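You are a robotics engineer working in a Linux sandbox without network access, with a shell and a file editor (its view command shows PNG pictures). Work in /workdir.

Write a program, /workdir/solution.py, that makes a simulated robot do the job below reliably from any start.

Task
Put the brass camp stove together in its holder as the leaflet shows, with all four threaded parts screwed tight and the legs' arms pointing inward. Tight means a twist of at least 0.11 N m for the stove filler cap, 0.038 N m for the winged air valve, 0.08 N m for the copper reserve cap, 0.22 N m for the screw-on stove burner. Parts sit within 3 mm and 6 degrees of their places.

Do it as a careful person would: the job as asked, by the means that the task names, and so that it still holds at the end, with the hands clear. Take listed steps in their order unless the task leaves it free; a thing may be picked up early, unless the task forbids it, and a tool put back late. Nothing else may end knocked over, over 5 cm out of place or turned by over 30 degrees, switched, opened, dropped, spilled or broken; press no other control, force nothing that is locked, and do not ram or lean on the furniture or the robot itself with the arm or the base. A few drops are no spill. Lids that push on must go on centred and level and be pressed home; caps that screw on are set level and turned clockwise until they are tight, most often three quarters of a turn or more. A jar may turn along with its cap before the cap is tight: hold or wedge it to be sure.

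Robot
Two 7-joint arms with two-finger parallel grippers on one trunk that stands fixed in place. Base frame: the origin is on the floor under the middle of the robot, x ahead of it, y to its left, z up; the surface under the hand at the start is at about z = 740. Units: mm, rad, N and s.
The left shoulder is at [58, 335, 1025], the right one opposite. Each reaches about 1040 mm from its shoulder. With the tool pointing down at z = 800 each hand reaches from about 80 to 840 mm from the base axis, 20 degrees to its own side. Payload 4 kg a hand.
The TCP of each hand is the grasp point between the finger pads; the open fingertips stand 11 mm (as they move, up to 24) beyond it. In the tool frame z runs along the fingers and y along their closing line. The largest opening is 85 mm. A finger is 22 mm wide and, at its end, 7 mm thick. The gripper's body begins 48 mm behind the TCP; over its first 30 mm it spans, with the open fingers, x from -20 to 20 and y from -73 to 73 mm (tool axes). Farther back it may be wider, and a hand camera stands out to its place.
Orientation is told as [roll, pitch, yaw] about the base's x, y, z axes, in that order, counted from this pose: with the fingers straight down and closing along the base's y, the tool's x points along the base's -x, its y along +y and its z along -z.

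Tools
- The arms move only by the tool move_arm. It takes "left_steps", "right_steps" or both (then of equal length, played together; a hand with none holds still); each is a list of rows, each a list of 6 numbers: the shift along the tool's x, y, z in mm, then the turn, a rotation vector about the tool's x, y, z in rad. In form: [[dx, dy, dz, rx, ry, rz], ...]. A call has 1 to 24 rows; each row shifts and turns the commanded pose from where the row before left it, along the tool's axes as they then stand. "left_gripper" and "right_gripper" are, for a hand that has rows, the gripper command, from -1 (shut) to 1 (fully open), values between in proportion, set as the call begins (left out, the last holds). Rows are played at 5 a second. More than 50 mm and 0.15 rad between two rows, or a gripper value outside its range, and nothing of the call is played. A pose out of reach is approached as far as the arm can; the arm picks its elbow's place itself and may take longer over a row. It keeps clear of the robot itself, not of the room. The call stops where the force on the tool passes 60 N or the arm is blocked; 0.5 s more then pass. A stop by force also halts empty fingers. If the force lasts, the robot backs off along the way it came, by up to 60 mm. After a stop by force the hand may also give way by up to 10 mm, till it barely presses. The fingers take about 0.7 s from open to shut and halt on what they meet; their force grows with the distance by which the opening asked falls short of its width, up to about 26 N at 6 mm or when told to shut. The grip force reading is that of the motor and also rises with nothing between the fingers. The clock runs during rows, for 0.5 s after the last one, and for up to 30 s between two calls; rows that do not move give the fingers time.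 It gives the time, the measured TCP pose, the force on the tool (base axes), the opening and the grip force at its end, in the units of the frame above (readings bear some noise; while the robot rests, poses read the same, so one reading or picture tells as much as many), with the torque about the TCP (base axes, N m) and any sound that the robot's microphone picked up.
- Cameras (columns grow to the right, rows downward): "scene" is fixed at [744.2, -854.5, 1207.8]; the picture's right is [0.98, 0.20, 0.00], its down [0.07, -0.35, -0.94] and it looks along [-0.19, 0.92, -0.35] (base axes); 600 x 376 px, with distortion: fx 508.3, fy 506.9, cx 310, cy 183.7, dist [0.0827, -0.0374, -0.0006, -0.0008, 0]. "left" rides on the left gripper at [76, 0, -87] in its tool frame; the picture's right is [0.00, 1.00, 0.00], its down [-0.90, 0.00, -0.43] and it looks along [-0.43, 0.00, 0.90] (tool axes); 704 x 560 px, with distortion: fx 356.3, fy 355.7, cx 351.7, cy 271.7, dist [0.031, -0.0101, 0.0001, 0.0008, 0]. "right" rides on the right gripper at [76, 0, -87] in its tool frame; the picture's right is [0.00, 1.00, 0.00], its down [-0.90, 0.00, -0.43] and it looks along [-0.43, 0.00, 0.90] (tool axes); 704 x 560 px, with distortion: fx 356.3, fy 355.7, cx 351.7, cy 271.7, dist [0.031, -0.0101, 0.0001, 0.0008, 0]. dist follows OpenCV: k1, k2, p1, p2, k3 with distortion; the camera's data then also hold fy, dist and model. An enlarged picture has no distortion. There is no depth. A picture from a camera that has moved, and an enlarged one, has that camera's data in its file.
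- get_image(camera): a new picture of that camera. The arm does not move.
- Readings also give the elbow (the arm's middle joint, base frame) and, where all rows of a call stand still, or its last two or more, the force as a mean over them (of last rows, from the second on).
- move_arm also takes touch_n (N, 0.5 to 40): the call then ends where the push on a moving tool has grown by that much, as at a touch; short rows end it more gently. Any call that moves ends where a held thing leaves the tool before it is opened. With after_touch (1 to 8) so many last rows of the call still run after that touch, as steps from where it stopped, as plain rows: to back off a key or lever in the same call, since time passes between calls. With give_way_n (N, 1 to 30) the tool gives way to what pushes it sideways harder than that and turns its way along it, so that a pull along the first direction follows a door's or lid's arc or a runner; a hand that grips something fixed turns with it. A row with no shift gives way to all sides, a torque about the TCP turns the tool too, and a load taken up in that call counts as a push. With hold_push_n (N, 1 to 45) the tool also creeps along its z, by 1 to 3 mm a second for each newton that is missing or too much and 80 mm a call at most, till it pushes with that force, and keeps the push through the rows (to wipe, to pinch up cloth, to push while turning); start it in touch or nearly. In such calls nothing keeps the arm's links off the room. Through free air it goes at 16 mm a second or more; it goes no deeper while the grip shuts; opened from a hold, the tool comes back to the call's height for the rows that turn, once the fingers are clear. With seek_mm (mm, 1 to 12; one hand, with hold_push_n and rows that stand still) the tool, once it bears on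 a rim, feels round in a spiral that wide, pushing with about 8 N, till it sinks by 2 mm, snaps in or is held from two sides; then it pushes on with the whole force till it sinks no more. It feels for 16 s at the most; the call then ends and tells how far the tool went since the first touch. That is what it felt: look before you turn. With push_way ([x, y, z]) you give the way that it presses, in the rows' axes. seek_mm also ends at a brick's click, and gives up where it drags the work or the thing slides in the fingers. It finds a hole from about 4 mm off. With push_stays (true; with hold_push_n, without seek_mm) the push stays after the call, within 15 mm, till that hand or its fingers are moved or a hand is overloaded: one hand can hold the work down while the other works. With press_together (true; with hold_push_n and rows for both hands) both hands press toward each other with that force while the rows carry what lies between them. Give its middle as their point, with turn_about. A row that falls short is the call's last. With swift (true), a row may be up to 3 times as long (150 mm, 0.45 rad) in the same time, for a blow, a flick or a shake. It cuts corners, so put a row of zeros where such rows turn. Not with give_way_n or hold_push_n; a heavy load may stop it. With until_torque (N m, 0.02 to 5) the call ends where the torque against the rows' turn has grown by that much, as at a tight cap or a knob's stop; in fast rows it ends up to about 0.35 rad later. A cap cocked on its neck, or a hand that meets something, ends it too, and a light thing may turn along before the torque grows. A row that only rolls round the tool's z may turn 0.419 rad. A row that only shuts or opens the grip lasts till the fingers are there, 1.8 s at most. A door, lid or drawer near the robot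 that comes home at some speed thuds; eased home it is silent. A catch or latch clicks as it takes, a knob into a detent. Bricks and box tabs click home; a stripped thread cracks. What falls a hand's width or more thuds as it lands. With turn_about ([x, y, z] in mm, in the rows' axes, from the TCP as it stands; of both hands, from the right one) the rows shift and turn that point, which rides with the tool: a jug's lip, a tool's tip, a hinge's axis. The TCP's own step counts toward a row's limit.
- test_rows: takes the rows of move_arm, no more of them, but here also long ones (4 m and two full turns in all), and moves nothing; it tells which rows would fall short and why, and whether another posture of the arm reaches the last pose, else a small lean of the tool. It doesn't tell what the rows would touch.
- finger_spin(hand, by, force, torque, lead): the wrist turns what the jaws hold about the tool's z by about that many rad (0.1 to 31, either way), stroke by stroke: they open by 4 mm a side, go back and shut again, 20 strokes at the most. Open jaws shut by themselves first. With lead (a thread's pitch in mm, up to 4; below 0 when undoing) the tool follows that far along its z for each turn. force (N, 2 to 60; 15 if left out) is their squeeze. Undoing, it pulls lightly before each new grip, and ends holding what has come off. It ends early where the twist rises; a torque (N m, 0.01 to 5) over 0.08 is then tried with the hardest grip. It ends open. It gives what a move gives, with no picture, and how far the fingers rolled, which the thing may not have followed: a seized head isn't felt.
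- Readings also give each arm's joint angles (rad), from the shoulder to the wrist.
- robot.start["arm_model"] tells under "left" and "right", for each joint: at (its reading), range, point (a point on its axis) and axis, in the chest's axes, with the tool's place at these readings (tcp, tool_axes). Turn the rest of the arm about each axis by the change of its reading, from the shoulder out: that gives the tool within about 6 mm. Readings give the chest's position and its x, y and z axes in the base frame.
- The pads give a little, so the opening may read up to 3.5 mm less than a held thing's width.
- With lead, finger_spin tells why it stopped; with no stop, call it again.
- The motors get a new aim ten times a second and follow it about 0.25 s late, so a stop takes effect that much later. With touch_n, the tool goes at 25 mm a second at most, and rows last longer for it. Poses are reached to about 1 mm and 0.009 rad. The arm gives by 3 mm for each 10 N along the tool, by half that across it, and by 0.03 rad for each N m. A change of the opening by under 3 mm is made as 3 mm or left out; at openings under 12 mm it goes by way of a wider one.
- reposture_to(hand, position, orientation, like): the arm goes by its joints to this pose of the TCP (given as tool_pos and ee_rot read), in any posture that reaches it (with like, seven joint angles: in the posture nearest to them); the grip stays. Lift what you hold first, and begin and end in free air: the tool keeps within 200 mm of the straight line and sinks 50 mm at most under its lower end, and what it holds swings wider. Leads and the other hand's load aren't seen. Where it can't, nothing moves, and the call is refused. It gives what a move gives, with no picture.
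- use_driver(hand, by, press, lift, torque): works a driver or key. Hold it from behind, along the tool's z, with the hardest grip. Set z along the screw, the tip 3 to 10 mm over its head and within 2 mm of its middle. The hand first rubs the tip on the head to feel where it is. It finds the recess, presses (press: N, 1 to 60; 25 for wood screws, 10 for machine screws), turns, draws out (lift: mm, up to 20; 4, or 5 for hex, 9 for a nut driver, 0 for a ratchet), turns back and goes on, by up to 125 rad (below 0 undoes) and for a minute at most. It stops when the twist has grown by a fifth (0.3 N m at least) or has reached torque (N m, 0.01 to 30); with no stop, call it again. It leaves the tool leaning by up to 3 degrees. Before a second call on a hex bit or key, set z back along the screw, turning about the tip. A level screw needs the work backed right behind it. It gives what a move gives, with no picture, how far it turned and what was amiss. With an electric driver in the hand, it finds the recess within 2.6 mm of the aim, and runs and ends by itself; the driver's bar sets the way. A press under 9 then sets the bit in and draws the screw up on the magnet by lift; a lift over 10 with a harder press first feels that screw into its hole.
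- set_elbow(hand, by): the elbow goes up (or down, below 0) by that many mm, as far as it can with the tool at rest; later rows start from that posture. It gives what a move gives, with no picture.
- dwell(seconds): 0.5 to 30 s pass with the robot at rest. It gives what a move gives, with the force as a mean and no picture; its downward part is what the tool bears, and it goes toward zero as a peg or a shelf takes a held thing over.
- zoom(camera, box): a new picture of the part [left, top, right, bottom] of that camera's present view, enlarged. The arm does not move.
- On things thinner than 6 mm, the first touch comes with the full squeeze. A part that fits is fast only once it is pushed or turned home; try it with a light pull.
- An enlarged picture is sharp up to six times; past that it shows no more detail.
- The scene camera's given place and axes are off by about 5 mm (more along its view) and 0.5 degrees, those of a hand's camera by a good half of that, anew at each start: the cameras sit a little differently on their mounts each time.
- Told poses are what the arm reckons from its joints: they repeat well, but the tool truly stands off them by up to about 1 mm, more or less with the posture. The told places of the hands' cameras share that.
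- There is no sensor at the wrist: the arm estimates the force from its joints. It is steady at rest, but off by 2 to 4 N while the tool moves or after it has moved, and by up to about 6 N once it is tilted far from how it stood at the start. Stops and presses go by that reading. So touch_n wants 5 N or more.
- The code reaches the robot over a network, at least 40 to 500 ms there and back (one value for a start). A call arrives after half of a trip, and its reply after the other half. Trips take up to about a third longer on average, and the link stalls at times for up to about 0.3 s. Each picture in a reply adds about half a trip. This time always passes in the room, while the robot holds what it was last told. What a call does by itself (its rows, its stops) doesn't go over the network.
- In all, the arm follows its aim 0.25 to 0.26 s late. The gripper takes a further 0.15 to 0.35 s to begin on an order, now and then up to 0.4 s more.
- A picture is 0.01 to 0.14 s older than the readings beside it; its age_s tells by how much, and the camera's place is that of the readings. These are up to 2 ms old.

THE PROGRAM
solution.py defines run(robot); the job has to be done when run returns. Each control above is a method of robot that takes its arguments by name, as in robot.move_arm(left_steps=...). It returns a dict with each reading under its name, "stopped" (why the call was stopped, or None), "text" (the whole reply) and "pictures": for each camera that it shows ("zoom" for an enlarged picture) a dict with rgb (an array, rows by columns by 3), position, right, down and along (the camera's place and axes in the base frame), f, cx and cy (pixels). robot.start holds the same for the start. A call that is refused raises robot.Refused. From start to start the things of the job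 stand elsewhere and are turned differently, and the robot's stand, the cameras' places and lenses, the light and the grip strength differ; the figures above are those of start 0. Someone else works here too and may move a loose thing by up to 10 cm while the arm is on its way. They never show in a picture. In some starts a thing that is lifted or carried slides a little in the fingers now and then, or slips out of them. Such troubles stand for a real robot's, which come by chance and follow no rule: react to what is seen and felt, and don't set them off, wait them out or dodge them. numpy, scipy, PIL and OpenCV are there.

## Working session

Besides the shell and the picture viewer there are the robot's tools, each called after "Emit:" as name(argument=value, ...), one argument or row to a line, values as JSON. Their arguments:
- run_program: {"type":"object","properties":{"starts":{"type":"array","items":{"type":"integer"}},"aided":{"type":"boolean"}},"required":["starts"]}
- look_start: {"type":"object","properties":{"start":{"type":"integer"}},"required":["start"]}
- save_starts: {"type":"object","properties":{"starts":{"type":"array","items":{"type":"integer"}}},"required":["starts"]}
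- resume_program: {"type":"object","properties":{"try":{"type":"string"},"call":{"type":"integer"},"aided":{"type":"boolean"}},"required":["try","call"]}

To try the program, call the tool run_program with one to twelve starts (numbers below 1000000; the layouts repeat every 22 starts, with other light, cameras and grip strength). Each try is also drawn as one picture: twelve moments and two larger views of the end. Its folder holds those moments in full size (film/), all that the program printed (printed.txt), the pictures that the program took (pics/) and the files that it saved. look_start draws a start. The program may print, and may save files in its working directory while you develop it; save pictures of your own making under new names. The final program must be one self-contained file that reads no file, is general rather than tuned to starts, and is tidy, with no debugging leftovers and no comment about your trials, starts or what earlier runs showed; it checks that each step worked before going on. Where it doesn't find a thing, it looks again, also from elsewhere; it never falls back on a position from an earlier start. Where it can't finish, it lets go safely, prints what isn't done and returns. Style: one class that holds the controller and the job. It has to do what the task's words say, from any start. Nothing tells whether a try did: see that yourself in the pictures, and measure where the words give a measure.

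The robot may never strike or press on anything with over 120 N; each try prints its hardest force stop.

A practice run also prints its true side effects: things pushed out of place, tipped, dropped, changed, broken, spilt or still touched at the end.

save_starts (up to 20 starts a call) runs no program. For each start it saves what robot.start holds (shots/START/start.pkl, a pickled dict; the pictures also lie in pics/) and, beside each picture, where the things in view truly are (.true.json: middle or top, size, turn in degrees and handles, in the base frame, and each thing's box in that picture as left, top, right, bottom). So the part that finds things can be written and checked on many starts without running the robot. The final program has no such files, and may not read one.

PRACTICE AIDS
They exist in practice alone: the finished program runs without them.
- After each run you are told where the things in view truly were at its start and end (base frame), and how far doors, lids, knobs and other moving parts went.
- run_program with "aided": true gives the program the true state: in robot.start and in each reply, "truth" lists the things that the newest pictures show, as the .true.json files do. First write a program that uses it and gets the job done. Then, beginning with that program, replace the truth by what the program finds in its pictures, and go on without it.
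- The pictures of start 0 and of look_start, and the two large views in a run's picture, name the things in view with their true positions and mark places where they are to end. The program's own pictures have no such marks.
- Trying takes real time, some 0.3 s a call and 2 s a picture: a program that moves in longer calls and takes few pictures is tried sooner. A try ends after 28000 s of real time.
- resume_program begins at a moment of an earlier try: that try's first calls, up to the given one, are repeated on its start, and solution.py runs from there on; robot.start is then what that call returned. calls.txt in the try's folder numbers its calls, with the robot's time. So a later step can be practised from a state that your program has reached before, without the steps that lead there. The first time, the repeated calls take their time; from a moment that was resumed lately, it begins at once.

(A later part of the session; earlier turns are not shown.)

```bash
cd /workdir; cat src/00_head.py src/10_geometry.py src/20_things.py
```

```text
"""Puts the brass camp stove together in the order of its leaflet."""

import itertools
from types import SimpleNamespace as Record

import cv2
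import numpy as np
from scipy import optimize, sparse, spatial
from scipy.sparse import csgraph
from scipy.spatial.transform import Rotation

X, Y, Z = np.eye(3)


# ---------------------------------------------------------------- poses (4 x 4 matrices, mm)

def unit(v):
    v = np.asarray(v, float)
    return v / np.maximum(np.linalg.norm(v, axis=-1, keepdims=True), 1e-9)


def frame(at=(0, 0, 0), axes=None):
    pose = np.eye(4)
    pose[:3, 3] = at
    if axes is not None:
        pose[:3, :3] = axes
    return pose


def turned(axis, degrees):
    return frame(axes=Rotation.from_rotvec(np.multiply(axis, np.radians(degrees))).as_matrix())


def shifted(pose, by):
    return frame(by) @ pose


def apply(pose, points):
    return np.asarray(points, float) @ pose[:3, :3].T + pose[:3, 3]


def lattice(xs, ys, zs=(0,)):
    return np.array(list(itertools.product(xs, ys, zs)), float)


def spread(reach, step):
    return np.arange(-round(reach / step), round(reach / step) + 1) * step


def circle(count):
    """So many level directions, evenly spaced."""
    at = np.linspace(0, 2 * np.pi, count, endpoint=False)
    return np.c_[np.cos(at), np.sin(at), 0 * at]


def angle(a, b):
    return float(np.degrees(np.arccos(np.clip(unit(a) @ unit(b), -1, 1))))


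def heading(v):
    return float(np.degrees(np.arctan2(v[1], v[0])))


def turn_between(a, b):
    """Rotation vector, in the axes of pose a, that turns it into pose b."""
    return Rotation.from_matrix(a[:3, :3].T @ b[:3, :3]).as_rotvec()


def gap_between(a, b):
    return np.linalg.norm(a[..., :3, 3] - b[..., :3, 3], axis=-1)


def turn_size(a, b):
    """The angle between poses, in rad."""
    return np.arccos(np.clip(((a[..., :3, :3] * b[..., :3, :3]).sum((-2, -1)) - 1) / 2, -1, 1))


def between(a, b, count):
    """Evenly spaced poses that lead from a to b in so many steps."""
    poses = np.tile(np.eye(4), (count + 1, 1, 1))
    poses[:, :3, 3] = np.linspace(a[:3, 3], b[:3, 3], count + 1)
    poses[:, :3, :3] = a[:3, :3] @ Rotation.from_rotvec(np.linspace(0, turn_between(a, b), count + 1)).as_matrix()
    return poses


# ---------------------------------------------------------------- shapes made of tubes and prisms

def tube(radius, z0, z1, bore=0.0, at=(0, 0), soft=(0, 0), pose=np.eye(4)):
    """Round solid along z; soft holds the fillets of its lower and upper rim."""
    return Record(pose=pose @ frame((*at, 0)), radius=radius, bore=bore, z=(z0, z1), soft=soft, corners=None)


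def prism(corners, z0, z1, soft=0.0, pose=np.eye(4)):
    """Convex polygon, its corners anticlockwise, drawn out along z."""
    corners = np.array(corners, float)
    middle = corners.mean(0)
    corners = corners - middle
    run = np.roll(corners, -1, 0) - corners
    walls = unit(np.c_[run[:, 1], -run[:, 0]])
    return Record(pose=pose @ frame((*middle, 0)), radius=np.linalg.norm(corners, axis=1).max(), bore=0.0,
                  z=(z0, z1), soft=(soft, soft), corners=corners, walls=walls, reach=(walls * corners).sum(1))


def box(x, y, z, soft=0.0, pose=np.eye(4)):
    (x0, x1), (y0, y1) = sorted(x), sorted(y)
    return prism([(x0, y0), (x1, y0), (x1, y1), (x0, y1)], *z, soft, pose)


def hexagon(flats, z0, z1, first=0.0):
    at = np.radians(first + 60 * np.arange(6))
    return prism(np.c_[np.cos(at), np.sin(at)] * flats / np.sqrt(3), z0, z1)


def placed(solids, pose):
    return [Record(**{**vars(s), "pose": pose @ s.pose}) for s in solids]


def distance(solids, points):
    """Distance from each point to the nearest solid, below zero inside one."""
    least = np.full(points.shape[:-1], 1e3)
    for s in solids:
        p = (points - s.pose[:3, 3]) @ s.pose[:3, :3]
        if s.corners is None:
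            r = np.hypot(p[..., 0], p[..., 1])
            side = np.maximum(r - s.radius, s.bore - r) if s.bore else r - s.radius
        else:
            side = (p[..., :2] @ s.walls.T - s.reach).max(-1)
        end = np.maximum(s.z[0] - p[..., 2], p[..., 2] - s.z[1])
        least = np.minimum(least, np.where((side > 0) & (end > 0), np.hypot(side, end), np.maximum(side, end)))
    return least


def ray_span(s, p, d, radius):
    """Where the rays p + t d enter and leave the endless column over a solid's outline."""
    if s.corners is None:
        a = (d[:, :2] ** 2).sum(1) + 1e-12
        b = (p[:, :2] * d[:, :2]).sum(1) / a
        root = b * b - ((p[:, :2] ** 2).sum(1) - radius ** 2) / a
        half = np.sqrt(np.maximum(root, 0))
        return np.where(root > 0, -b - half, 1e9), np.where(root > 0, -b + half, 1e9)
    rate = d[:, :2] @ s.walls.T + 1e-12
    t = (s.reach - p[:, :2] @ s.walls.T) / rate
    return np.where(rate < 0, t, -1e9).max(1), np.where(rate > 0, t, 1e9).min(1)


def hidden(solids, points, eye):
    """Tells for each point whether a solid lies between it and the eye."""
    out = np.zeros(len(points), bool)
    length = np.linalg.norm(eye - points, axis=1)
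    rays = (eye - points) / length[:, None]
    for s in solids:
        p, d = (points - s.pose[:3, 3]) @ s.pose[:3, :3], rays @ s.pose[:3, :3]
        t0, t1 = ((z - p[:, 2]) / (d[:, 2] + 1e-12) for z in s.z)
        enter, leave = ray_span(s, p, d, s.radius)
        enter = np.maximum(np.maximum(enter, np.minimum(t0, t1)), 0)
        leave = np.minimum(np.minimum(leave, np.maximum(t0, t1)), length)
        hit = leave > enter
        if s.bore:
            into, out_of = ray_span(s, p, d, s.bore)
            hit &= (enter < into) | (leave > out_of)
        out |= hit
    return out


def solid_edges(s, spacing, most):
    """Rows of point, normals of the two faces and fillet along the edges of one solid."""
    rows = []
    ends = list(zip(s.z, (-Z, Z), s.soft))
    if s.corners is None:
        for radius, way in ((s.radius, 1), (s.bore, -1)):
            if radius:
                for out in circle(max(10, int(2 * np.pi * radius / spacing))):
                    rows += [(*(out * radius + z * Z), *(out * way), *up, soft * (way > 0)) for z, up, soft in ends]
    else:
        def along(a, b):
            count = int(np.clip(np.linalg.norm(np.subtract(b, a)) / spacing, 2, most))
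            return np.linspace(a, b, 2 * count + 1)[1::2]
        for i, (corner, wall) in enumerate(zip(s.corners, s.walls)):
            rows += [(*corner, z[0], *wall, 0, *s.walls[i - 1], 0, s.soft[0]) for z in along(s.z[:1], s.z[1:])]
            for p in along(corner, s.corners[(i + 1) % len(s.corners)]):
                rows += [(*p, z, *wall, 0, *up, soft) for z, up, soft in ends]
    rows = np.array(rows)
    axes = s.pose[:3, :3].T
    return np.c_[apply(s.pose, rows[:, :3]), rows[:, 3:6] @ axes, rows[:, 6:9] @ axes, rows[:, 9]]


def shape(solids, spacing=2.0, plain=(), most=99):
    """A thing's solids with the edges that a camera can see; plain solids give no edges.

    Points lie on the edges at this spacing, but no more than most on a straight one.
    """
    every = [*solids, *plain]
    edges = np.vstack([solid_edges(s, spacing, most) for s in solids])
    p, a, b = edges[:, :3], edges[:, 3:6], edges[:, 6:9]
    free = np.minimum(distance(every, p + .3 * a - .1 * b), distance(every, p + .3 * b - .1 * a)) > 0
    flanks = [(*apply(s.pose, z * Z), *s.pose[:3, 2], s.radius) for s in solids if s.corners is None
              for z in np.arange(s.z[0] + s.soft[0] + .6, s.z[1] - s.soft[1] - .3,
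                                 max(spacing * .7, (s.z[1] - s.z[0]) / most / 3))]
    filling = np.random.default_rng(0).uniform(p.min(0), p.max(0), (9000, 3))
    return Record(solids=every, edges=edges[free], flanks=np.reshape(flanks, (-1, 7)), points=p, middle=p.mean(0),
                  core=filling[distance(every, filling) < 0][:40])


def outline(thing, pose, eye):
    """Points on the edges that show from the eye, and the direction across each edge."""
    eye = (eye - pose[:3, 3]) @ pose[:3, :3]
    p, a, b, soft = np.split(thing.edges, [3, 6, 9], axis=1)
    sight = unit(eye - p)
    front_a, front_b = (a * sight).sum(1), (b * sight).sum(1)
    across = unit(np.cross(np.cross(a, b), sight))
    across *= np.sign((across * (a + b)).sum(1, keepdims=True) + 1e-9)
    border = front_a * front_b < 0
    keep = border | ((np.minimum(front_a, front_b) > .08) & (soft[:, 0] < .6))
    clear = p + .25 * (a + b)
    p = np.where(border[:, None], p + soft * (across - a - b), p)
    found = [(p[keep], across[keep], clear[keep])]
    centre, axis, radius = np.split(thing.flanks, [3, 6], axis=1)
    away = eye - centre - ((eye - centre) * axis).sum(1, keepdims=True) * axis
    share = radius / np.maximum(np.linalg.norm(away, axis=1, keepdims=True), 1e-6)
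    keep = (share[:, 0] < .8) & (np.abs((unit(eye - centre) * axis).sum(1)) < .985)
    for side in (1, -1):
        out = unit(away) * share + side * np.cross(axis, unit(away)) * np.sqrt(np.maximum(1 - share ** 2, 0))
        found.append(((centre + radius * out)[keep], out[keep], (centre + (radius + .25) * out)[keep]))
    p, across, clear = (np.vstack(column) for column in zip(*found))
    seen = ~hidden(thing.solids, clear, eye)
    return apply(pose, p[seen]), across[seen] @ pose[:3, :3].T


# ---------------------------------------------------------------- the stove kit

TABLE = 740.0
BODY_FOOT = TABLE + 9
SOCKETS = [turned(Z, at) @ frame((71, 0, 0)) for at in (90, 210, 330)]
FILLER_NECK, RESERVE_STUD = (0, -45), (-39, 22.5)
PUMP = turned(Z, 30) @ frame((0, 0, 45)) @ turned(Y, 90)
ANY_ROLL = range(0, 360, 15)

BODY = shape(
    [tube(64.1, 10, 66, soft=(2, 8)), hexagon(16.5, 66, 78.2, 30), tube(5.9, 78.2, 94, soft=(0, 1.2)),
     tube(8.4, 66, 76.9, at=FILLER_NECK, soft=(0, 1.2)), tube(5.9, 66, 77.3, at=RESERVE_STUD, soft=(0, 1.2))]
    + [box(x, y, (0, 58.3), pose=socket) for socket in SOCKETS for x, y in (
        ((-6.5, 6.5), (3.85, 6.5)), ((-6.5, 6.5), (-6.5, -3.85)),
        ((3.85, 6.5), (-3.85, 3.85)), ((-6.5, -3.85), (-3.85, 3.85)))],
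    plain=[tube(9, 62, 93, pose=PUMP)] + [box((-6, 15), (-15, 15), (0, 11), pose=socket) for socket in SOCKETS])
HOLDER = shape(
    [box(x, y, (-9, 10.5)) for x, y in (((-85.5, 96.6), (-78.7, -68.4)), ((-85.5, 96.6), (81.9, 92.2)),
                                        ((-85.5, -75.2), (-68.4, 81.9)), ((86.3, 96.6), (-68.4, 81.9)))],
    6, plain=[box((-76, 87), (-69, 82), (-9, 0))])
BODY_IN_HOLDER = Record(**{**vars(shape(BODY.solids[:17] + HOLDER.solids[:4], 4)), "core": BODY.core})
RACK = shape([box((-80, 80), (-165, 165), (0, 12))], 5)
RACK_FITTINGS = shape([box((x - 16, x + 16), (-131, -99), (12, 32)) for x in (-50, 0, 50)], 3,
                      plain=[box((x - 4, x + 4), (30, 150), (12, 22)) for x in (-30, 30)])
LEG_BLOCKS = [frame((x, -115, 12)) @ turned(Z, 90) for x in (-50, 0, 50)]
BOARD = shape([box((-75, 75), (-135, 135), (0, 12))], 4)
BOARD_FITTINGS = shape([tube(5.7, 12, 23, at=(-33, 85))], 1.5)
LEAFLET_FACE = frame((0, -96, 0)) @ turned(X, -27)
LEAFLET = shape([box((-210, 210), (0, 1), (0, 299), pose=LEAFLET_FACE)], 12,
                plain=[prism([(-93, 0), (96, 0), (41, 262)], -208, 208, pose=frame(axes=np.c_[Y, Z, X]))])


def hold(width, band, at=(0, 0), rolls=(0,), cover=5):
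    """A place for the pads: they close on a line along the part's axis, over the heights in band."""
    return Record(width=width, band=band, cover=cover, tilts=range(-180, 180, 5), cost=0, grips=None,
                  frames=[frame((*at, sum(band) / 2)) @ turned(Z, roll) for roll in rolls])


def end_hold(height):
    """The pads on the two ends of a round part that lies on its side."""
    return Record(width=height, band=(-3, 3), cover=4, tilts=[0], cost=0, grips=None,
                  frames=[frame((0, 0, height / 2)) @ turned(Z, 90) @ turned(X, side) for side in (90, -90)])


def slant_hold(width, band):
    """The pads on opposite rims of a round part, aslant: a last resort."""
    slant = heading((width, np.ptp(band)))
    return Record(width=np.hypot(width, np.ptp(band)) - .5, band=(-4, 4), cover=7, tilts=range(-180, 180, 10), cost=45,
                  grips=None, frames=[frame((0, 0, sum(band) / 2)) @ turned(X, side) for side in (slant, -slant)])


def cap(radius, height, bore, bevel, extra=()):
    return shape([tube(radius, 0, height - .9, bore, soft=(.5, .8)), tube(radius - bevel, height - 3, height), *extra],
                 1.2)


def dish(radius, bore, hole, floor, height):
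    """A shallow cup with a hole, in which the edge between floor and wall shows too."""
    thing = shape([tube(radius, 0, floor, hole, soft=(2.4, 0)), tube(radius, floor, height, bore)], 1.6)
    thing.edges = np.vstack([thing.edges, [(*(bore * out + floor * Z), *-out, *Z, 0) for out in circle(88)]])
    return thing


def kind(name, thing, colour, holds, seats, mouth, rests, rolls=ANY_ROLL, looks=(0,), drop=0.0, thread=None,
         topples=45, spare=None):
    """One sort of part.

    seats: where it ends, in the body's frame; mouth: the height at which it first meets its seat;
    rests: the (tilt, roll) in which it can lie on a flat top; rolls: turns about its axis that leave it
    the same for the job; looks: turns about its axis that look different; drop: how far it may slide
    home by itself; thread: its pitch, how far it runs down after it is set on and the twist that is tight;
    topples: the tilt at which it falls over when stood on the table, 0 if it cannot be stood there;
    spare: holds that only serve to set it down elsewhere.
    """
    thing.middle = np.array([0, 0, thing.points[:, 2].max() / 2])
    if spare is None:
        spare = [end_hold(2 * thing.middle[2]), slant_hold(holds[0].width, holds[0].band)]
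    return Record(name=name, shape=thing, colour=colour, holds=holds, seats=seats, mouth=mouth, rests=rests,
                  rolls=list(rolls), looks=looks, drop=drop, thread=thread, topples=topples, spare=spare,
                  size=np.linalg.norm(thing.points - thing.middle, axis=1).max())


def thread(pitch, run, tight):
    return Record(pitch=pitch, run=run, tight=tight)


CAP_RESTS = [(0, 0), (90, 0), (180, 0)]
FILLER = kind("filler cap", cap(12.6, 14, 8.8, .95, [tube(2.95, 14, 21.8, soft=(0, .8))]), "brass",
              [hold(25.4, (1, 13))], [frame((*FILLER_NECK, 68))], 77, [(0, 0), (90, 0), (141, 0)],
              thread=thread(1.2, 3.6, .11))
RESERVE = kind("reserve cap", cap(11.3, 18, 6.8, .95), "copper",
               [hold(22.6, (1, 16.5))], [frame((*RESERVE_STUD, 66.2))], 77.3, CAP_RESTS,
               thread=thread(1.0, 3.4, .08))
VALVE = kind("air valve", shape([tube(6.4, 0, 9.8, 3), box((-12.3, 12.3), (-2.1, 2.1), (8.8, 20.5), 1.7)], .9), "brass",
             [hold(24.6, (11, 20), rolls=(90,), cover=4)], [frame((*FILLER_NECK, 82.2))], 89.8, [(114, 90), (0, 0), (180, 0)],
             rolls=(0, 180), looks=(0, 45, 90, 135), thread=thread(1.0, 3.2, .038), topples=30,
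             spare=[hold(12.8, (0, 8.5), rolls=(90,), cover=4), end_hold(20.5)])
CUP = kind("spirit cup", dish(24, 22.5, 6.7, 3.3, 12.4), "brass", [hold(48, (2.5, 12))], [frame((0, 0, 78.2))], 94,
           CAP_RESTS, drop=6, topples=78)
BURNER = kind("burner", shape([hexagon(17.7, 0, 14.2), tube(18.9, 30.6, 35, soft=(1, 0)), tube(18.9, 35, 46, 16.3),
                               tube(6, 35, 54, soft=(0, 1.6))], 1.5, plain=[tube(7, 14.2, 30.6)]), "brass",
              [hold(37.8, (31.5, 46), cover=7)], [frame((0, 0, 81))], 94, [(71, 0), (0, 0), (149, 0)],
              looks=(0, 30), thread=thread(1.2, 7.5, .22), topples=10,
              spare=[hold(19.5, (0, 14), cover=6), slant_hold(37.8, (31, 46))])
INNER = kind("inner flame cap", cap(10.2, 17.8, 6.6, .85), "steel",
             [hold(20, (0, 16.5), cover=4)], [frame((0, 0, 120.8))], 136, CAP_RESTS, drop=6)
OUTER = kind("outer flame cap", cap(14.75, 23.6, 11.4, .75), "black",
             [hold(30, (0, 22.5))], [frame((0, 0, 120.8))], 139, CAP_RESTS, drop=4)
WINDSHIELD = kind("windshield", shape([tube(29, 0, 70, 27.5)], 2.5), "steel",
                  [hold(58, (30, 70), cover=10)], [frame((0, 0, 66.2))], 145, [(0, 0), (15, 0), (90, 0)],
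                  topples=25)
LEG = kind("leg", shape([box((-3.45, 3.45), (-3.45, 3.45), (0, 30), .5), tube(3.25, 30, 133, soft=(0, 1)),
                         tube(1.6, 133, 137), box((0, 31.7), (-2.5, 2.5), (119, 125.1), .5)], .9, most=10), "steel",
           [hold(6.5, (100, 134), rolls=(0, 180), cover=15), hold(6.5, (70, 105), rolls=(90, 270), cover=18)],
           [socket @ frame((0, 0, 34.3)) @ turned(Z, 180) for socket in SOCKETS], 58.3, [(0, 0), (90, 90), (90, -90)],
           rolls=(0,), looks=range(0, 360, 30), topples=0, spare=[])
RING = kind("pot ring", shape([tube(63.3, 0, 4, 37)] + [box((38.5, 62.1), (-2.5, 2.5), (4, 12.7), .5, turned(Z, at))
                                                        for at in range(0, 360, 60)], 3), "black",
            [hold(28, (0, 4), at=(0, 49.3), rolls=(0, 180), cover=2.4)], [frame((0, 0, 159.4))], 171.5, [(0, 0)],
            rolls=range(0, 360, 60), looks=(0, 15, 30, 45), topples=0, spare=[])
ORDER = [FILLER, RESERVE, VALVE, CUP, BURNER, INNER, OUTER, WINDSHIELD, LEG, LEG, LEG, RING]
```

```bash
cd /workdir; sed -n 1,420p src/50_job.py
```

```text
# ---------------------------------------------------------------- the job

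class StoveJob:
    """Works with one arm at a time and keeps track of where everything is.

    A step that goes wrong raises RuntimeError; the part is then looked for and tried again.
    """

    def __init__(self, robot):
        self.robot, self.reply = robot, dict(robot.start)
        self.hand, self.still, self.held, self.taken_at, self.aim = "left", True, None, None, np.eye(4)
        self.lenses = {camera: make_view(robot.start["pictures"][camera]) for camera in CAMERAS}
        self.mounts = {camera: np.linalg.inv(self.carrier(camera)) @ self.lenses[camera].pose for camera in CAMERAS}
        self.offsets = {camera: np.zeros(3) for camera in CAMERAS}
        self.whites = {camera: np.zeros(3) for camera in CAMERAS}
        self.body, self.fixtures, self.marks = None, [], np.zeros((0, 3))
        self.parts = [Record(kind=kind, seat=kind.seats[ORDER[:i].count(kind)], pose=None, last=None, leads=[],
                             failures=[], moves=0, done=False) for i, kind in enumerate(ORDER)]

    # ------------------------------------------------------------ moving

    def call(self, control, **arguments):
        try:
            self.reply.update(getattr(self.robot, control)(**arguments))
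        except self.robot.Refused as refusal:
            raise RuntimeError(f"{control} was refused: {refusal}") from refusal
        self.still = control in ("dwell", "zoom")
        if self.held and self.opening() < self.held.width - 4.5:
            part, self.held = self.held, None
            part.pose, part.last = None, self.tool()[:3, 3]
            raise RuntimeError("it slipped in the fingers")
        return self.reply["stopped"]

    def carrier(self, camera):
        """The pose, as the robot tells it, of what a camera is fixed to: a hand's tool or the base."""
        if camera not in SIDES:
            return np.eye(4)
        axes = Rotation.from_euler("xyz", self.reply[camera + "_ee_rot"]).as_matrix()
        return frame(self.reply[camera + "_tool_pos"], axes) @ POINTING_DOWN

    def tool(self):
        return shifted(self.carrier(self.hand), self.offsets[self.hand])

    def opening(self):
        return float(np.clip(self.reply[self.hand + "_finger_gap"], 0, FULL_OPENING))

    def rows(self, rows, **options):
        return self.call("move_arm", **{self.hand + "_steps": np.array(rows, float).tolist()}, **options)

    def play(self, poses, step=48, **options):
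        """Moves from where the tool is through the poses and tells why it stopped, if it did."""
        rows = []
        for start, goal in zip([self.tool(), *poses], poses):
            count = int(max(gap_between(start, goal) / step, turn_size(start, goal) / .146)) + 1
            way = between(start, goal, count)
            rows += [[*(np.linalg.inv(a) @ b)[:3, 3], *turn_between(a, b)] for a, b in zip(way, way[1:])]
        for first in range(0, len(rows), 24):
            if self.rows(rows[first:first + 24], **options):
                break
        return self.reply["stopped"]

    def settle(self, goal):
        """Takes out what is left between the tool and a pose that it has nearly reached."""
        for _ in range(3):
            if gap_between(self.tool(), goal) < .3 and turn_size(self.tool(), goal) < .005:
                break
            self.play([goal], 5)

    def grip(self, opening):
        opening = min(opening, FULL_OPENING)
        if abs(opening - self.opening()) > 2:
            self.rows([np.zeros(6)], **{self.hand + "_gripper": 2 * opening / FULL_OPENING - 1})

    def obstacles(self, *but):
        solids = [*self.fixtures, *(placed(BODY.solids, self.body) if self.body is not None else [])]
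        for part in self.parts:
            if part.pose is not None and not any(part is other for other in (self.held, *but)):
                solids += placed(part.kind.shape.solids, part.pose)
        return solids

    def balls(self):
        balls = hand_balls(self.opening())
        return np.vstack([balls, load_balls(self.held.kind, self.held.in_hand)]) if self.held else balls

    def travel(self, goal):
        """Goes to a pose in free air along a way that is clear of everything known."""
        self.aim = goal
        for attempt in range(3):
            joints = self.reply[self.hand + "_joint angles"]
            if attempt > bool(self.held) or (min(joints[1], joints[5]) < 0 and not self.held):
                self.unwind()
            way = route(self.hand, self.tool(), goal, self.balls(), self.obstacles(), bool(self.held))
            if way is None:
                raise RuntimeError("there is no clear way")
            self.play(way)
            if gap_between(self.tool(), goal) < 6 and turn_size(self.tool(), goal) < .04:
                return
        raise RuntimeError("the arm did not get there")

    def unwind(self):
        """Brings an arm that is wound up back into the posture that the routes are planned for."""
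        high = raised(self.hand, self.tool(), max(1080 - self.tool()[2, 3], 0))
        self.play(route(self.hand, self.tool(), high, self.balls(), self.obstacles(), False) or [high])
        goal = parking(self.hand)
        self.call("reposture_to", hand=self.hand, position=goal[:3, 3].tolist(),
                  orientation=Rotation.from_matrix((goal @ POINTING_DOWN)[:3, :3]).as_euler("xyz").tolist(),
                  like=posture(self.hand, goal[None]).joints[0].tolist())

    def use(self, hand):
        """Parks the other arm and makes this one the working arm."""
        self.hand = next(other for other in SIDES if other != hand)
        if gap_between(self.tool(), parking(self.hand)) > 30:
            self.travel(parking(self.hand))
        self.hand = hand

    # ------------------------------------------------------------ looking

    def snap(self, camera, box):
        if not self.still:
            self.call("dwell", seconds=.5)
        self.call("zoom", camera=camera, box=[int(round(v)) for v in box])
        view = make_view(self.reply["pictures"]["zoom"], placed(hand_solids(self.opening()), self.tool()))
        view.camera, view.carrier = camera, self.carrier(camera)
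        return self.corrected(view)

    def corrected(self, view):
        """The picture with what has been learnt about its camera applied."""
        view.pose = shifted(view.carrier, self.offsets[view.camera]) @ self.mounts[view.camera]
        view.white = self.whites[view.camera]
        return view

    def look(self, point, radius, camera=None):
        """An enlarged picture of what lies within radius of the point, by the working hand or another camera."""
        camera = camera or self.hand
        lens = self.lenses[camera]
        p = apply(np.linalg.inv(self.carrier(camera) @ self.mounts[camera]), point - self.offsets[camera])
        half = lens.size * np.clip(radius * lens.f[0] / max(p[2], 50) / lens.size[1], 1 / 12, 1 / 2)
        corner = np.clip(p[:2] / max(p[2], 50) * lens.f + lens.centre - half, 0, lens.size - 2 * half)
        return self.snap(camera, [*corner, *(corner + 2 * half)])

    def side_view(self, pose, kind):
        """The scene camera's picture of the stove and of a part on or over it."""
        top = max(apply(pose, kind.shape.points)[:, 2].max(), self.body[2, 3] + 100)
        return self.look((*self.body[:2, 3], (top + self.body[2, 3]) / 2 + 10), (top - self.body[2, 3]) / 2 + 25, "scene")

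    def look_round(self, points, radius, backs, count, but=(), lowest=0, **wishes):
        """Yields pictures of the points from several sides; the hand stays above any part that is not yet found."""
        if any(part.pose is None for part in self.parts):
            lowest = max(lowest, TABLE + 135)
        poses = standpoints(self.hand, points.mean(0), backs, self.balls(), self.obstacles(), lowest)
        for pose in pick_standpoints(self.hand, poses, self.tool(), points, self.obstacles(*but), count + 2, **wishes):
            if count:
                try:
                    self.travel(pose)
                except RuntimeError:
                    continue
                count -= 1
                yield self.look(points.mean(0), radius)

    def overview(self, hand):
        """Pictures of the whole table from well above all that stands on it."""
        self.use(hand)
        width, height = self.lenses[hand].size
        for x, pitch, share in ((540, -28, 1), (420, 12, .57), (560, 0, .57), (700, -18, .57)):
            self.travel(attitude(0, pitch, (x, 10 + 160 * SIDES[hand], 1060)))
            for left in sorted({0, 1 - share}):
                yield self.snap(hand, [left * width, 0, (left + share) * width, share * height])

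    def scan(self, middles):
        """Pictures of the table round each of these places, from two or three sides."""
        for middle in middles:
            self.use(self.handiest(middle))
            yield from self.look_round(middle + lattice((-80, 0, 80), (-80, 0, 80), [15]), 170, (190, 250, 310),
                                       2 if len(middles) > 1 else 3, lowest=925)

    def calibrate(self, hand, earlier):
        """Learns from the fingers and the stove's body how a hand's camera sits; tells where that hand finds the body."""
        self.use(hand)
        points = apply(self.body, [(0, 0, 100), (30, 0, 80), (-30, 0, 80)])
        views = list(self.look_round(points, 105, (110, 170, 260), 4, lowest=925, twist=.8))
        body = self.body
        self.mounts[hand] = by_fingers = mount_by_fingers([self.lenses[hand], *earlier, *views], self.mounts[hand])
        for _ in range(2):
            body, self.mounts[hand] = calibrate([self.corrected(view) for view in views], body, by_fingers)
        if fit(BODY, body, views, (1, 1, 1, .2, .2, 1), (.8, .5)).share < .3:
            raise LookupError("the stove's body was not found")
        return body

    def calibrate_scene(self):
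        view = self.look(self.body[:3, 3] + Z * 45, 90, "scene")
        seen = search(BODY_IN_HOLDER, [self.body], lattice(spread(30, 2), spread(30, 2)) @ view.pose[:3, :3].T, [view], 2)
        seen = fit(BODY, seen[0].pose, [view], (6, 6, 6, .4, .4, .4), (2, 1.5, 1, .7, .5, .4))
        self.mounts["scene"] = self.body @ np.linalg.inv(seen.pose) @ view.pose

    def survey_stove(self):
        """Finds the stove's body and the leaflet, calibrates the cameras and gives the pictures from above."""
        for view in self.lenses.values():
            view.white = greyest(view.levels[3].reshape(-1, 3))
        views = [view for hand in SIDES for view in self.overview(hand)]
        for view in views:
            view.white = self.lenses[view.camera].white
        every = [*self.lenses.values(), *views]
        self.body = find_large(BODY_IN_HOLDER, "brass", BODY_FOOT, every)[0].pose
        ring = np.array([apply(self.body @ turned(Z, at), (radius, 0, -9))
                         for radius in (130, 160, 190) for at in range(0, 360, 6)])
        for camera, lens in self.lenses.items():
            own = [lens, *(view for view in views if view.camera == camera)]
            greys = [colours(view, ring, 2)[shows(view, ring, self.obstacles())] + view.white for view in own]
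            self.whites[camera] = lens.white = greyest(np.vstack(greys))
        every = [*self.lenses.values(), *map(self.corrected, views)]
        leaflet = find_large(LEAFLET, "paper", TABLE, every, self.obstacles(), 6)[0].pose
        self.fixtures = [s for x, y in ((8, -8), (-8, -8)) for s in placed(LEAFLET.solids, leaflet @ frame((x, y, 0)))]
        self.fixtures += placed(HOLDER.solids, self.body)
        bodies = {hand: self.calibrate(hand, [view for view in views if view.camera == hand]) for hand in reversed(SIDES)}
        self.body = between(*bodies.values(), 2)[1]
        self.body[2, 3] = BODY_FOOT
        self.offsets.update({hand: (self.body - body)[:3, 3] for hand, body in bodies.items()})
        self.fixtures[-len(HOLDER.solids):] = placed(HOLDER.solids, self.body)
        self.marks = apply(self.body, HOLDER.points)
        self.calibrate_scene()
        return [self.corrected(view) for view in views if view.f[0] > 1.2 * self.lenses[view.camera].f[0]]

    def survey_board(self, board, fittings, views):
        """Finds a wooden board and which way round it lies."""
        pose = find_large(board, "wood", TABLE, views, self.obstacles())[0].pose
        pose = max(pose, pose @ turned(Z, 180),
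                   key=lambda each: fit(fittings, each, views, (2, 2, 0, 0, 0, 1), (1.5, 1, .6)).share)
        self.fixtures += placed(board.solids + fittings.solids, pose)
        self.marks = np.vstack([self.marks, apply(pose, board.points)])
        return pose

    def survey(self):
        """Finds the stove, what stands round it and all the loose parts."""
        views = self.survey_stove()
        rack = self.survey_board(RACK, RACK_FITTINGS, views)
        self.survey_board(BOARD, BOARD_FITTINGS, views)
        area = chart(views, self.body[:3, 3], 470, self.obstacles())
        self.fixtures += heaps(area)
        for part, block in zip([part for part in self.parts if part.kind is LEG], LEG_BLOCKS):
            part.pose = rack @ block
        for kind in (RING, BURNER, CUP, WINDSHIELD, OUTER, INNER, VALVE, RESERVE, FILLER):
            part = self.parts[ORDER.index(kind)]
            part.leads = [each.pose for each in hunt(kind, area, self.marks, self.obstacles())]
            self.locate(part)

    def handiest(self, point):
        """The hand that gets at a point best; the working one keeps the turn unless the other is much better."""
        def ease(hand):
            room = posture(hand, attitude(0, 0, point + Z * 60)[None]).span_room[0]
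            return min(room, .7) + .45 * (hand == self.hand)
        return max(SIDES, key=ease)

    def inspect(self, part, pose):
        """Looks closely at where a part should be and gives the best fit of it there."""
        kind, middle = part.kind, apply(pose, part.kind.shape.middle)
        self.use(self.handiest(middle))
        points = middle + lattice((-.4, .4), (-.4, .4), [.2]) * kind.size
        views, others, found = [], self.obstacles(part), Record(pose=pose, score=0)
        for view in self.look_round(points, kind.size + 22, kind.size + np.array([85, 130, 175]), 3, [part],
                                    axis=Z if kind is LEG else pose[:3, 2]):
            views.append(view)
            if len(views) > 1:
                found = closest_fit(kind, pose, views, others)
                if found.score > .48 and found.sure:
                    break
        if found.score > .3 and gap_between(found.pose, self.body @ part.seat) < 25:
            views.append(self.side_view(found.pose, kind))
            part.pose = found.pose = fit(kind.shape, found.pose, views, (1, 1, 2, 2, 2, 2), (1, .6, .4, .3), others).pose
            self.refit_body(views)
        return found

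    def guesses(self, part):
        """Yields poses in which a part may be: where it was, then what new pictures near and far suggest."""
        if part.pose is not None:
            part.last = part.pose[:3, 3]
            yield part.pose
        elif part.last is not None and np.linalg.norm((part.last - self.body[:3, 3])[:2]) < 110:
            yield self.body @ part.seat
        while part.leads:
            yield part.leads.pop(0)
        everywhere = apply(self.body, lattice((-200, 20, 240), (-150, 90)))
        for middles, reach in ([] if part.last is None else [([part.last], 200)]) + [(everywhere, 470)]:
            middles = ground([], np.array(middles))
            area = chart(list(self.scan(middles)), middles.mean(0), reach, self.obstacles(part))
            yield from (each.pose for each in hunt(part.kind, area, self.marks, self.obstacles(part)))

    def locate(self, part):
        """Finds out exactly how a part lies."""
        fits = []
        for pose in self.guesses(part):
            part.pose = pose
            fits.append(self.inspect(part, pose))
            if max(each.score for each in fits) > (.48 if part.leads else .38):
                break
        best = max(fits, key=lambda each: each.score, default=None)
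        if best is None or best.score < .3:
            part.pose = None
            raise LookupError(f"the {part.kind.name} was not found")
        part.pose, part.leads = best.pose, []

    def refit_body(self, views):
        """Follows the body, which can shift in its holder, with all that is mounted on it."""
        others = [s for part in self.parts if part.pose is not None for s in placed(
            part.kind.shape.solids, self.tool() @ part.in_hand if part is self.held else part.pose)]
        found = fit(BODY, self.body, views, (2, 2, 1, .15, .15, 2), (1.5, 1, .6, .4, .3), others)
        if found.share > .2 and found.count > 40:
            moved = found.pose @ np.linalg.inv(self.body)
            self.body = found.pose @ frame(axes=found.pose[:3, :3].T @ turned(Z, heading(found.pose[:3, 0]))[:3, :3])
            for part in self.parts:
                if part.done:
                    part.pose = moved @ part.pose
        return found

    def refit_held(self, views):
        """Measures how the held part sits between the fingers."""
        part, tool = self.held, self.tool()
        found = held_fit(part.kind, tool, part.in_hand, views, self.obstacles())
        if found.share > .25:
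            part.in_hand = np.linalg.inv(tool) @ found.pose
        return found

    # ------------------------------------------------------------ handling

    def arms(self, part):
        """What the planning has to know of each arm: where it starts, what speaks against it and where it failed."""
        arms = []
        for hand in SIDES:
            failures = [pose for other, pose in part.failures if other == hand]
            start = self.tool() if hand == self.hand else attitude(0, 0, part.pose[:3, 3] + Z * 100)
            arms.append(Record(hand=hand, start=start, failures=failures, extra=8 * (hand != self.hand) + 4 * len(failures)))
        return arms

    def plan(self, part, solids, detour=18):
        """The next move of a part: onto its seat, else to where it can be taken better. None if there is none."""
        kind, arms, pose = part.kind, self.arms(part), grounded(part.kind, part.pose, self.fixtures)
        seat = seat_goal(kind, self.body @ part.seat)
        move = plan_move(arms, kind, pose, [(seat, 80 if pose[2, 2] > .8 else 34)], solids)
        spots = [] if move else free_spots(kind, self.body, self.marks, solids)
        aside = [(aside_goal(arms, kind, spots, solids, detour), 400)] if len(spots) else []
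        return move or plan_move(arms, kind, pose, [*aside, (seat, 400)], solids)

    def reach_for(self, part, tool, opening):
        """Brings the open fingers round a part, after a last look at it, and gives the corrected tool pose."""
        kind = part.kind
        self.grip(min(opening, self.opening()))
        self.travel(tool @ BACK)
        self.grip(opening)
        view = self.look(apply(part.pose, kind.shape.middle), kind.size + 14)
        found = fit(kind.shape, part.pose, [view], (2, 2, .6, .3, .3, 2 * (len(kind.rolls) < 7 or part.pose[2, 2] < .9)),
                    (1.2, .8, .5, .3, .25), self.obstacles(part))
        if found.share < .25 or gap_between(found.pose, part.pose) > 4:
            raise RuntimeError("it is no longer where it was")
        tool, part.pose = found.pose @ np.linalg.inv(part.pose) @ tool, found.pose
        self.play([tool @ frame((0, 0, -30))], 10)
        self.play([tool], 4, touch_n=7)
        if gap_between(self.tool(), tool) > 3:
            self.play([tool @ BACK], 15)
            raise RuntimeError("the fingers met something on the way to it")
        self.settle(tool)
        return tool

    def pick(self, part, move):
        """Takes hold of a part and lifts it."""
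        self.use(move.hand)
        part.pose = grounded(part.kind, part.pose, self.fixtures)
        tool = self.reach_for(part, move.tool, move.width + 2 * move.gap)
        tips = apply(tool, lattice((-11, 11), (-move.width / 2, move.width / 2), [fingertip(move.width)]))
        if move.width < 30 and (tips - ground(self.fixtures, tips))[:, 2].min() < 2 and part.pose[2, 2] < .9:
            if self.play([shifted(tool, -Z * 5)], .7, touch_n=5):
                self.play([shifted(self.tool(), Z * 1.2)])
        self.grip(0)
        if not -4 < self.opening() - move.width < 2:
            self.let_go(move.width + 2 * move.gap)
            raise RuntimeError("the fingers did not close on it as they should")
        part.in_hand = squeezed(np.linalg.inv(move.end) @ move.place, np.linalg.inv(self.tool()) @ part.pose)
        part.width, self.held, self.taken_at = move.width, part, self.tool()
        self.play([shifted(self.tool(), Z * 32)], 10)

    def let_go(self, opening):
        """Opens the fingers and draws them back."""
        if self.held:
            self.held.pose, self.held = self.tool() @ self.held.in_hand, None
        self.grip(opening)
        self.taken_at = None
        self.play([self.tool() @ BACK], 15)

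    def holding(self, move, place):
        """The tool pose that brings the held part to a place, turned about its axis as the move had it."""
        tool = place @ np.linalg.inv(self.held.in_hand)
        if self.held.kind.thread or len(self.held.kind.rolls) > 2 or not move.goal.final:
            rolls = range(0, 360, 3) if self.held.kind.thread and move.goal.final else self.held.kind.rolls
            tools = [place @ turned(Z, roll) @ np.linalg.inv(self.held.in_hand) for roll in rolls]
            tool = min(tools, key=lambda each: turn_size(each, move.end))
        return tool

    def has_room(self, tool):
        return clearance(self.hand, tool[None], hand_balls(self.opening()), self.obstacles())[0] > -.7

    def set_down(self, tool, opening):
        """Lowers what the fingers hold until it rests, about at this tool pose, and lets go."""
        self.travel(shifted(tool, Z * 25))
        if not self.play([shifted(tool, Z * 5)], 10, touch_n=7):
            self.play([shifted(tool, -Z * 4)], .8, touch_n=5)
        self.let_go(opening)

    def put_aside(self, move):
        """Sets the held part down on the table, for a better grasp; as planned if it has turned too far in the hand."""
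        kind = self.held.kind
        self.travel(shifted(move.end, Z * 28))
        self.refit_held([self.look(apply(self.tool() @ self.held.in_hand, kind.shape.middle), kind.size + 18)])
        tool = self.holding(move, move.place)
        fits = self.has_room(shifted(tool, Z * 3)) and posture(self.hand, tool[None]).slack[0] > 0
        self.set_down(tool if fits else move.end, move.width + 2 * move.gap)

    def put_on(self, move):
        """Sets the held part on its seat; where it catches on the rim, it feels round for the way in."""
        part, kind = self.held, self.held.kind
        on_body = np.linalg.inv(self.body) @ move.place
```

```bash
cd /workdir; sed -n 420,624p src/50_job.py
```

```text
        on_body = np.linalg.inv(self.body) @ move.place
        for seek in (3, 4, 6):
            self.travel(shifted(self.holding(move, self.body @ on_body), Z * move.goal.rise))
            pose = self.tool() @ part.in_hand
            views = [self.look((2 * apply(pose, kind.shape.middle) + self.body[:3, 3] + Z * 66) / 3, 75),
                     self.side_view(pose, kind)]
            self.refit_held(views)
            self.refit_body(views)
            tool = self.holding(move, self.body @ on_body)
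            if not self.has_room(tool):
                raise RuntimeError("the hand has no room the way it holds it")
            above = shifted(tool, Z * (kind.mouth + 3 - on_body[2, 3]))
            if not self.play([above], 10, touch_n=7):
                self.settle(above)
                self.play([shifted(tool, -Z * 3)], 2 if move.goal.rise < 40 else 4, touch_n=5)
            if self.tool()[2, 3] - tool[2, 3] > 2.2:
                self.rows(np.zeros((3, 6)), hold_push_n=8, seek_mm=seek, push_way=(-self.tool()[2, :3]).tolist())
                x, y, z = (self.tool() - tool)[:3, 3]
                tool = shifted(tool, np.array([x, y, 0]) / max(np.hypot(x, y), 1))
                self.play([shifted(tool, Z * (z + .5))], 2)
                self.play([shifted(tool, -Z * 3)], 2, touch_n=5)
            if self.tool()[2, 3] - tool[2, 3] < 3:
                return self.let_go(move.width + 2 * move.gap)
            self.play([shifted(self.tool(), Z * (above[2, 3] + 5 - self.tool()[2, 3]))], 4)
        raise RuntimeError("it does not go onto its seat")

    def straighten(self, part):
        """Pinches the arm of a leg that stands in its socket, which turns it inward, and presses the leg home."""
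        self.use(self.handiest(part.pose[:3, 3]))
        seat = self.body @ part.seat
        above = max(self.misfit(part)[1], 0)
        middle = apply(seat, (19, 0, 115 + above + fingertip(5)))
        tools = np.array([attitude(heading(seat[:3, 0]) + way, 0, middle) for way in (0, 180)])
        tool = tools[np.argmin(effort(self.hand, tools, self.tool()) + 99 * (posture(self.hand, tools).slack < .03))]
        self.grip(28)
        self.travel(tool @ BACK)
        self.play([tool], 5, touch_n=7)
        self.settle(tool)
        self.grip(0)
        self.play([shifted(tool, -Z * (above + 1))], 1.5, touch_n=5)
        self.let_go(24)

    def wrist_twist(self):
        return self.reply[self.hand + "_joint angles"][6] * SIDES[self.hand]

    def twist(self, by, lead=0.0, pace=.25, **options):
        """Rolls the tool clockwise about its own axis; tells how far it got."""
        count, start = int(np.ceil(abs(by) / pace)), heading(self.tool()[:3, 0])
        self.rows([(0, 0, lead * by / count, 0, 0, by / count)] * count, **options)
        rolled = np.radians(start - heading(self.tool()[:3, 0]))
        return (rolled + .5) % (2 * np.pi) - .5

    def regrip(self, centre, opening, turn, period):
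        """Opens, winds the wrist back by turn and as many periods as it can, and shuts again with a light push."""
        self.grip(opening)
        turn -= period * np.floor((self.wrist_twist() + turn + 2.4) / period)
        goal = attitude(heading(-self.tool()[:3, 0]) - np.degrees(turn), 0, centre)
        if abs(turn) > .2:
            self.twist(turn, pace=.4)
        self.play([goal], 5)
        self.grip(0)

    def feels_tight(self, kind, steps):
        """Turns on by small steps and tells whether the twist at the wrist shows a tight thread."""
        most = 0
        for _ in range(steps):
            self.twist(.035 if kind is VALVE else .07, pace=.04)
            most = max(most, self.reply[self.hand + "_moment"][2])
            if most > kind.thread.tight + .3:
                return True
        return kind is not VALVE and most > kind.thread.tight + .08

    def screw(self, part):
        """Turns a part that sits on its thread clockwise and tells whether it got tight.

        The pads slip on a round cap well above the twist asked for. The valve is run down by the ends of
        its wing, where they slip too, and is then tightened by the wing's faces.
        """
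        kind, width, winged = part.kind, part.kind.holds[0].width, part.kind is VALVE
        self.use(self.handiest(part.pose[:3, 3]))
        part.pose = frame(part.pose[:3, 3]) @ turned(Z, heading(part.pose[:3, 0]))
        above, lead = max(self.misfit(part)[1], 0), kind.thread.pitch / (2 * np.pi)
        centre = twisting_centre(self.hand, kind, part.pose, above, self.obstacles(part))
        yaws = heading(part.pose[:3, 1]) + np.array([0, 180]) if winged else ANY_ROLL
        tools = np.array([attitude(yaw, 0, centre) for yaw in yaws])
        arm = posture(self.hand, tools)
        tool = tools[np.argmin(abs(arm.wrist_angles[:, 2] + 1.3) + effort(self.hand, tools, self.tool()) / 4)]
        centre = self.reach_for(part, tool, width + 10)[:3, 3]
        self.grip(0)
        self.rows([(0, 0, 1, 0, 0, 0)])
        rolled, surely_free, doubt = 0, (above + (-1 if winged else .5)) / lead, 1 if winged else 2
        while doubt and rolled < above / lead + 16:
            here = centre - Z * min(rolled * lead + .7, above + .3)
            if self.wrist_twist() > 1.7:
                self.regrip(here, width + 10, 0, np.pi if winged else .1)
            stroke = min(2.4 - self.wrist_twist(), 1.25 if winged else 4.8)
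            if rolled < surely_free:
                rolled += max(self.twist(min(stroke, max(surely_free - rolled, .5)), lead), .3)
            else:
                rolled += max(self.twist(stroke, lead, until_torque=.24), .3)
            flipped = self.opening() < width - 4
            if flipped and not winged:
                break
            if self.reply["stopped"] or flipped:
                if winged:
                    self.regrip(here, width + 10, 0 if flipped else 1.15, np.pi)
                doubt -= self.feels_tight(kind, 4 if not winged else 42 if flipped else 20)
                if winged and doubt:
                    self.regrip(here, width + 10, np.pi / 2, np.pi)
        part.pose = frame(part.pose[:3, 3] - Z * above) @ turned(Z, heading(self.tool()[:3, 0]))
        self.let_go(width + 10)
        return not doubt

    def misfit(self, part):
        """How far a part is from its seat: sideways and upward (mm), tilted and turned (degrees)."""
        off = np.linalg.inv(self.body @ part.seat) @ part.pose
        period = 360 / len(part.kind.rolls) if part.kind in (LEG, RING) else 1e-6
        return (np.linalg.norm(apply(off, part.kind.shape.middle)[:2]), off[2, 3], angle(off[:3, 2], Z),
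                abs((heading(off[:3, 0]) + period / 2) % period - period / 2))

    def seated(self, part):
        aside, above, tilt, turn = self.misfit(part)
        return aside < 2.6 and abs(above) < 2.5 and tilt < 5 and turn < 4.5

    def recover(self):
        """After a setback: sets down what is still between the fingers and draws the hand clear."""
        if self.taken_at is not None and self.opening() > 2:
            try:
                self.set_down(self.taken_at, self.opening() + 10)
            except RuntimeError:
                if self.opening() > 2:
                    self.play([shifted(self.tool(), -Z * (self.tool()[2, 3] - TABLE))], 5, touch_n=5)
        if self.held or self.opening() < 2 or self.reply[self.hand + "_grasp_force"] > 8:
            self.let_go(self.opening() + 12)
        self.taken_at = None

    def advance(self, part):
        """Moves a loose part onto its seat, or one step toward that."""
        move = self.plan(part, self.obstacles(part), 18 + 6 * part.moves)
        if move is None:
            raise RuntimeError("there is no way to take hold of it")
        self.pick(part, move)
        part.moves += 1
        (self.put_on if move.goal.final else self.put_aside)(move)

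    def mount(self, part):
        """Brings one part onto its seat and tightens it, with a look at it after every move."""
        kind, screwed = part.kind, 0
        for _ in range(18):
            try:
                self.locate(part)
                aside, above, tilt, _ = self.misfit(part)
                if (screwed > 1 and above < 1.3) if kind.thread else self.seated(part):
                    part.done = True
                    return
                if screwed > 4:
                    break
                if kind.thread and (screwed or aside < 2.8 and above < kind.thread.run + 2.5 and tilt < 6):
                    screwed += 1 + self.screw(part)
                elif kind is LEG and aside < 6 and above < 18 and tilt < 8:
                    self.straighten(part)
                else:
                    self.advance(part)
            except RuntimeError as setback:
                print(f"Setback with the {kind.name}: {setback}.")
                part.failures.append((self.hand, self.aim))
                self.recover()
        raise LookupError(f"the {kind.name} could not be brought onto its seat")

    def review(self):
        """Looks over the finished stove and notes any outer part that has left its seat."""
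        self.use(self.handiest(self.body[:3, 3]))
        points = apply(self.body, lattice((-50, 50), (-50, 50), [175]))
        views = list(self.look_round(points, 125, (150, 210), 2)) + [self.side_view(self.parts[-1].pose, RING)]
        self.refit_body(views)
        for part in self.parts:
            if part.kind in (WINDSHIELD, LEG, RING):
                found = fit(part.kind.shape, part.pose, views, (2, 2, 2, 2, 2, 3), (1.5, 1, .6, .4), self.obstacles(part))
                part.pose = found.pose
                part.done = found.share > .2 and self.seated(part)

    def withdraw(self):
        """Lets go of everything and parks both arms."""
        try:
            self.recover()
            for hand in SIDES:
                self.use(hand)
        except RuntimeError as setback:
            print(f"The arms could not be parked: {setback}.")

    def run(self):
        try:
            self.survey()
            for part in self.parts:
                self.mount(part)
            self.review()
        except (LookupError, RuntimeError) as trouble:
            print(f"Stopped: {trouble}.")
        self.withdraw()
        missing = [part.kind.name for part in self.parts if not part.done]
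        print("Not done: " + ", ".join(missing) + "." if missing else "The stove is put together.")


def run(robot):
    StoveJob(robot).run()
```

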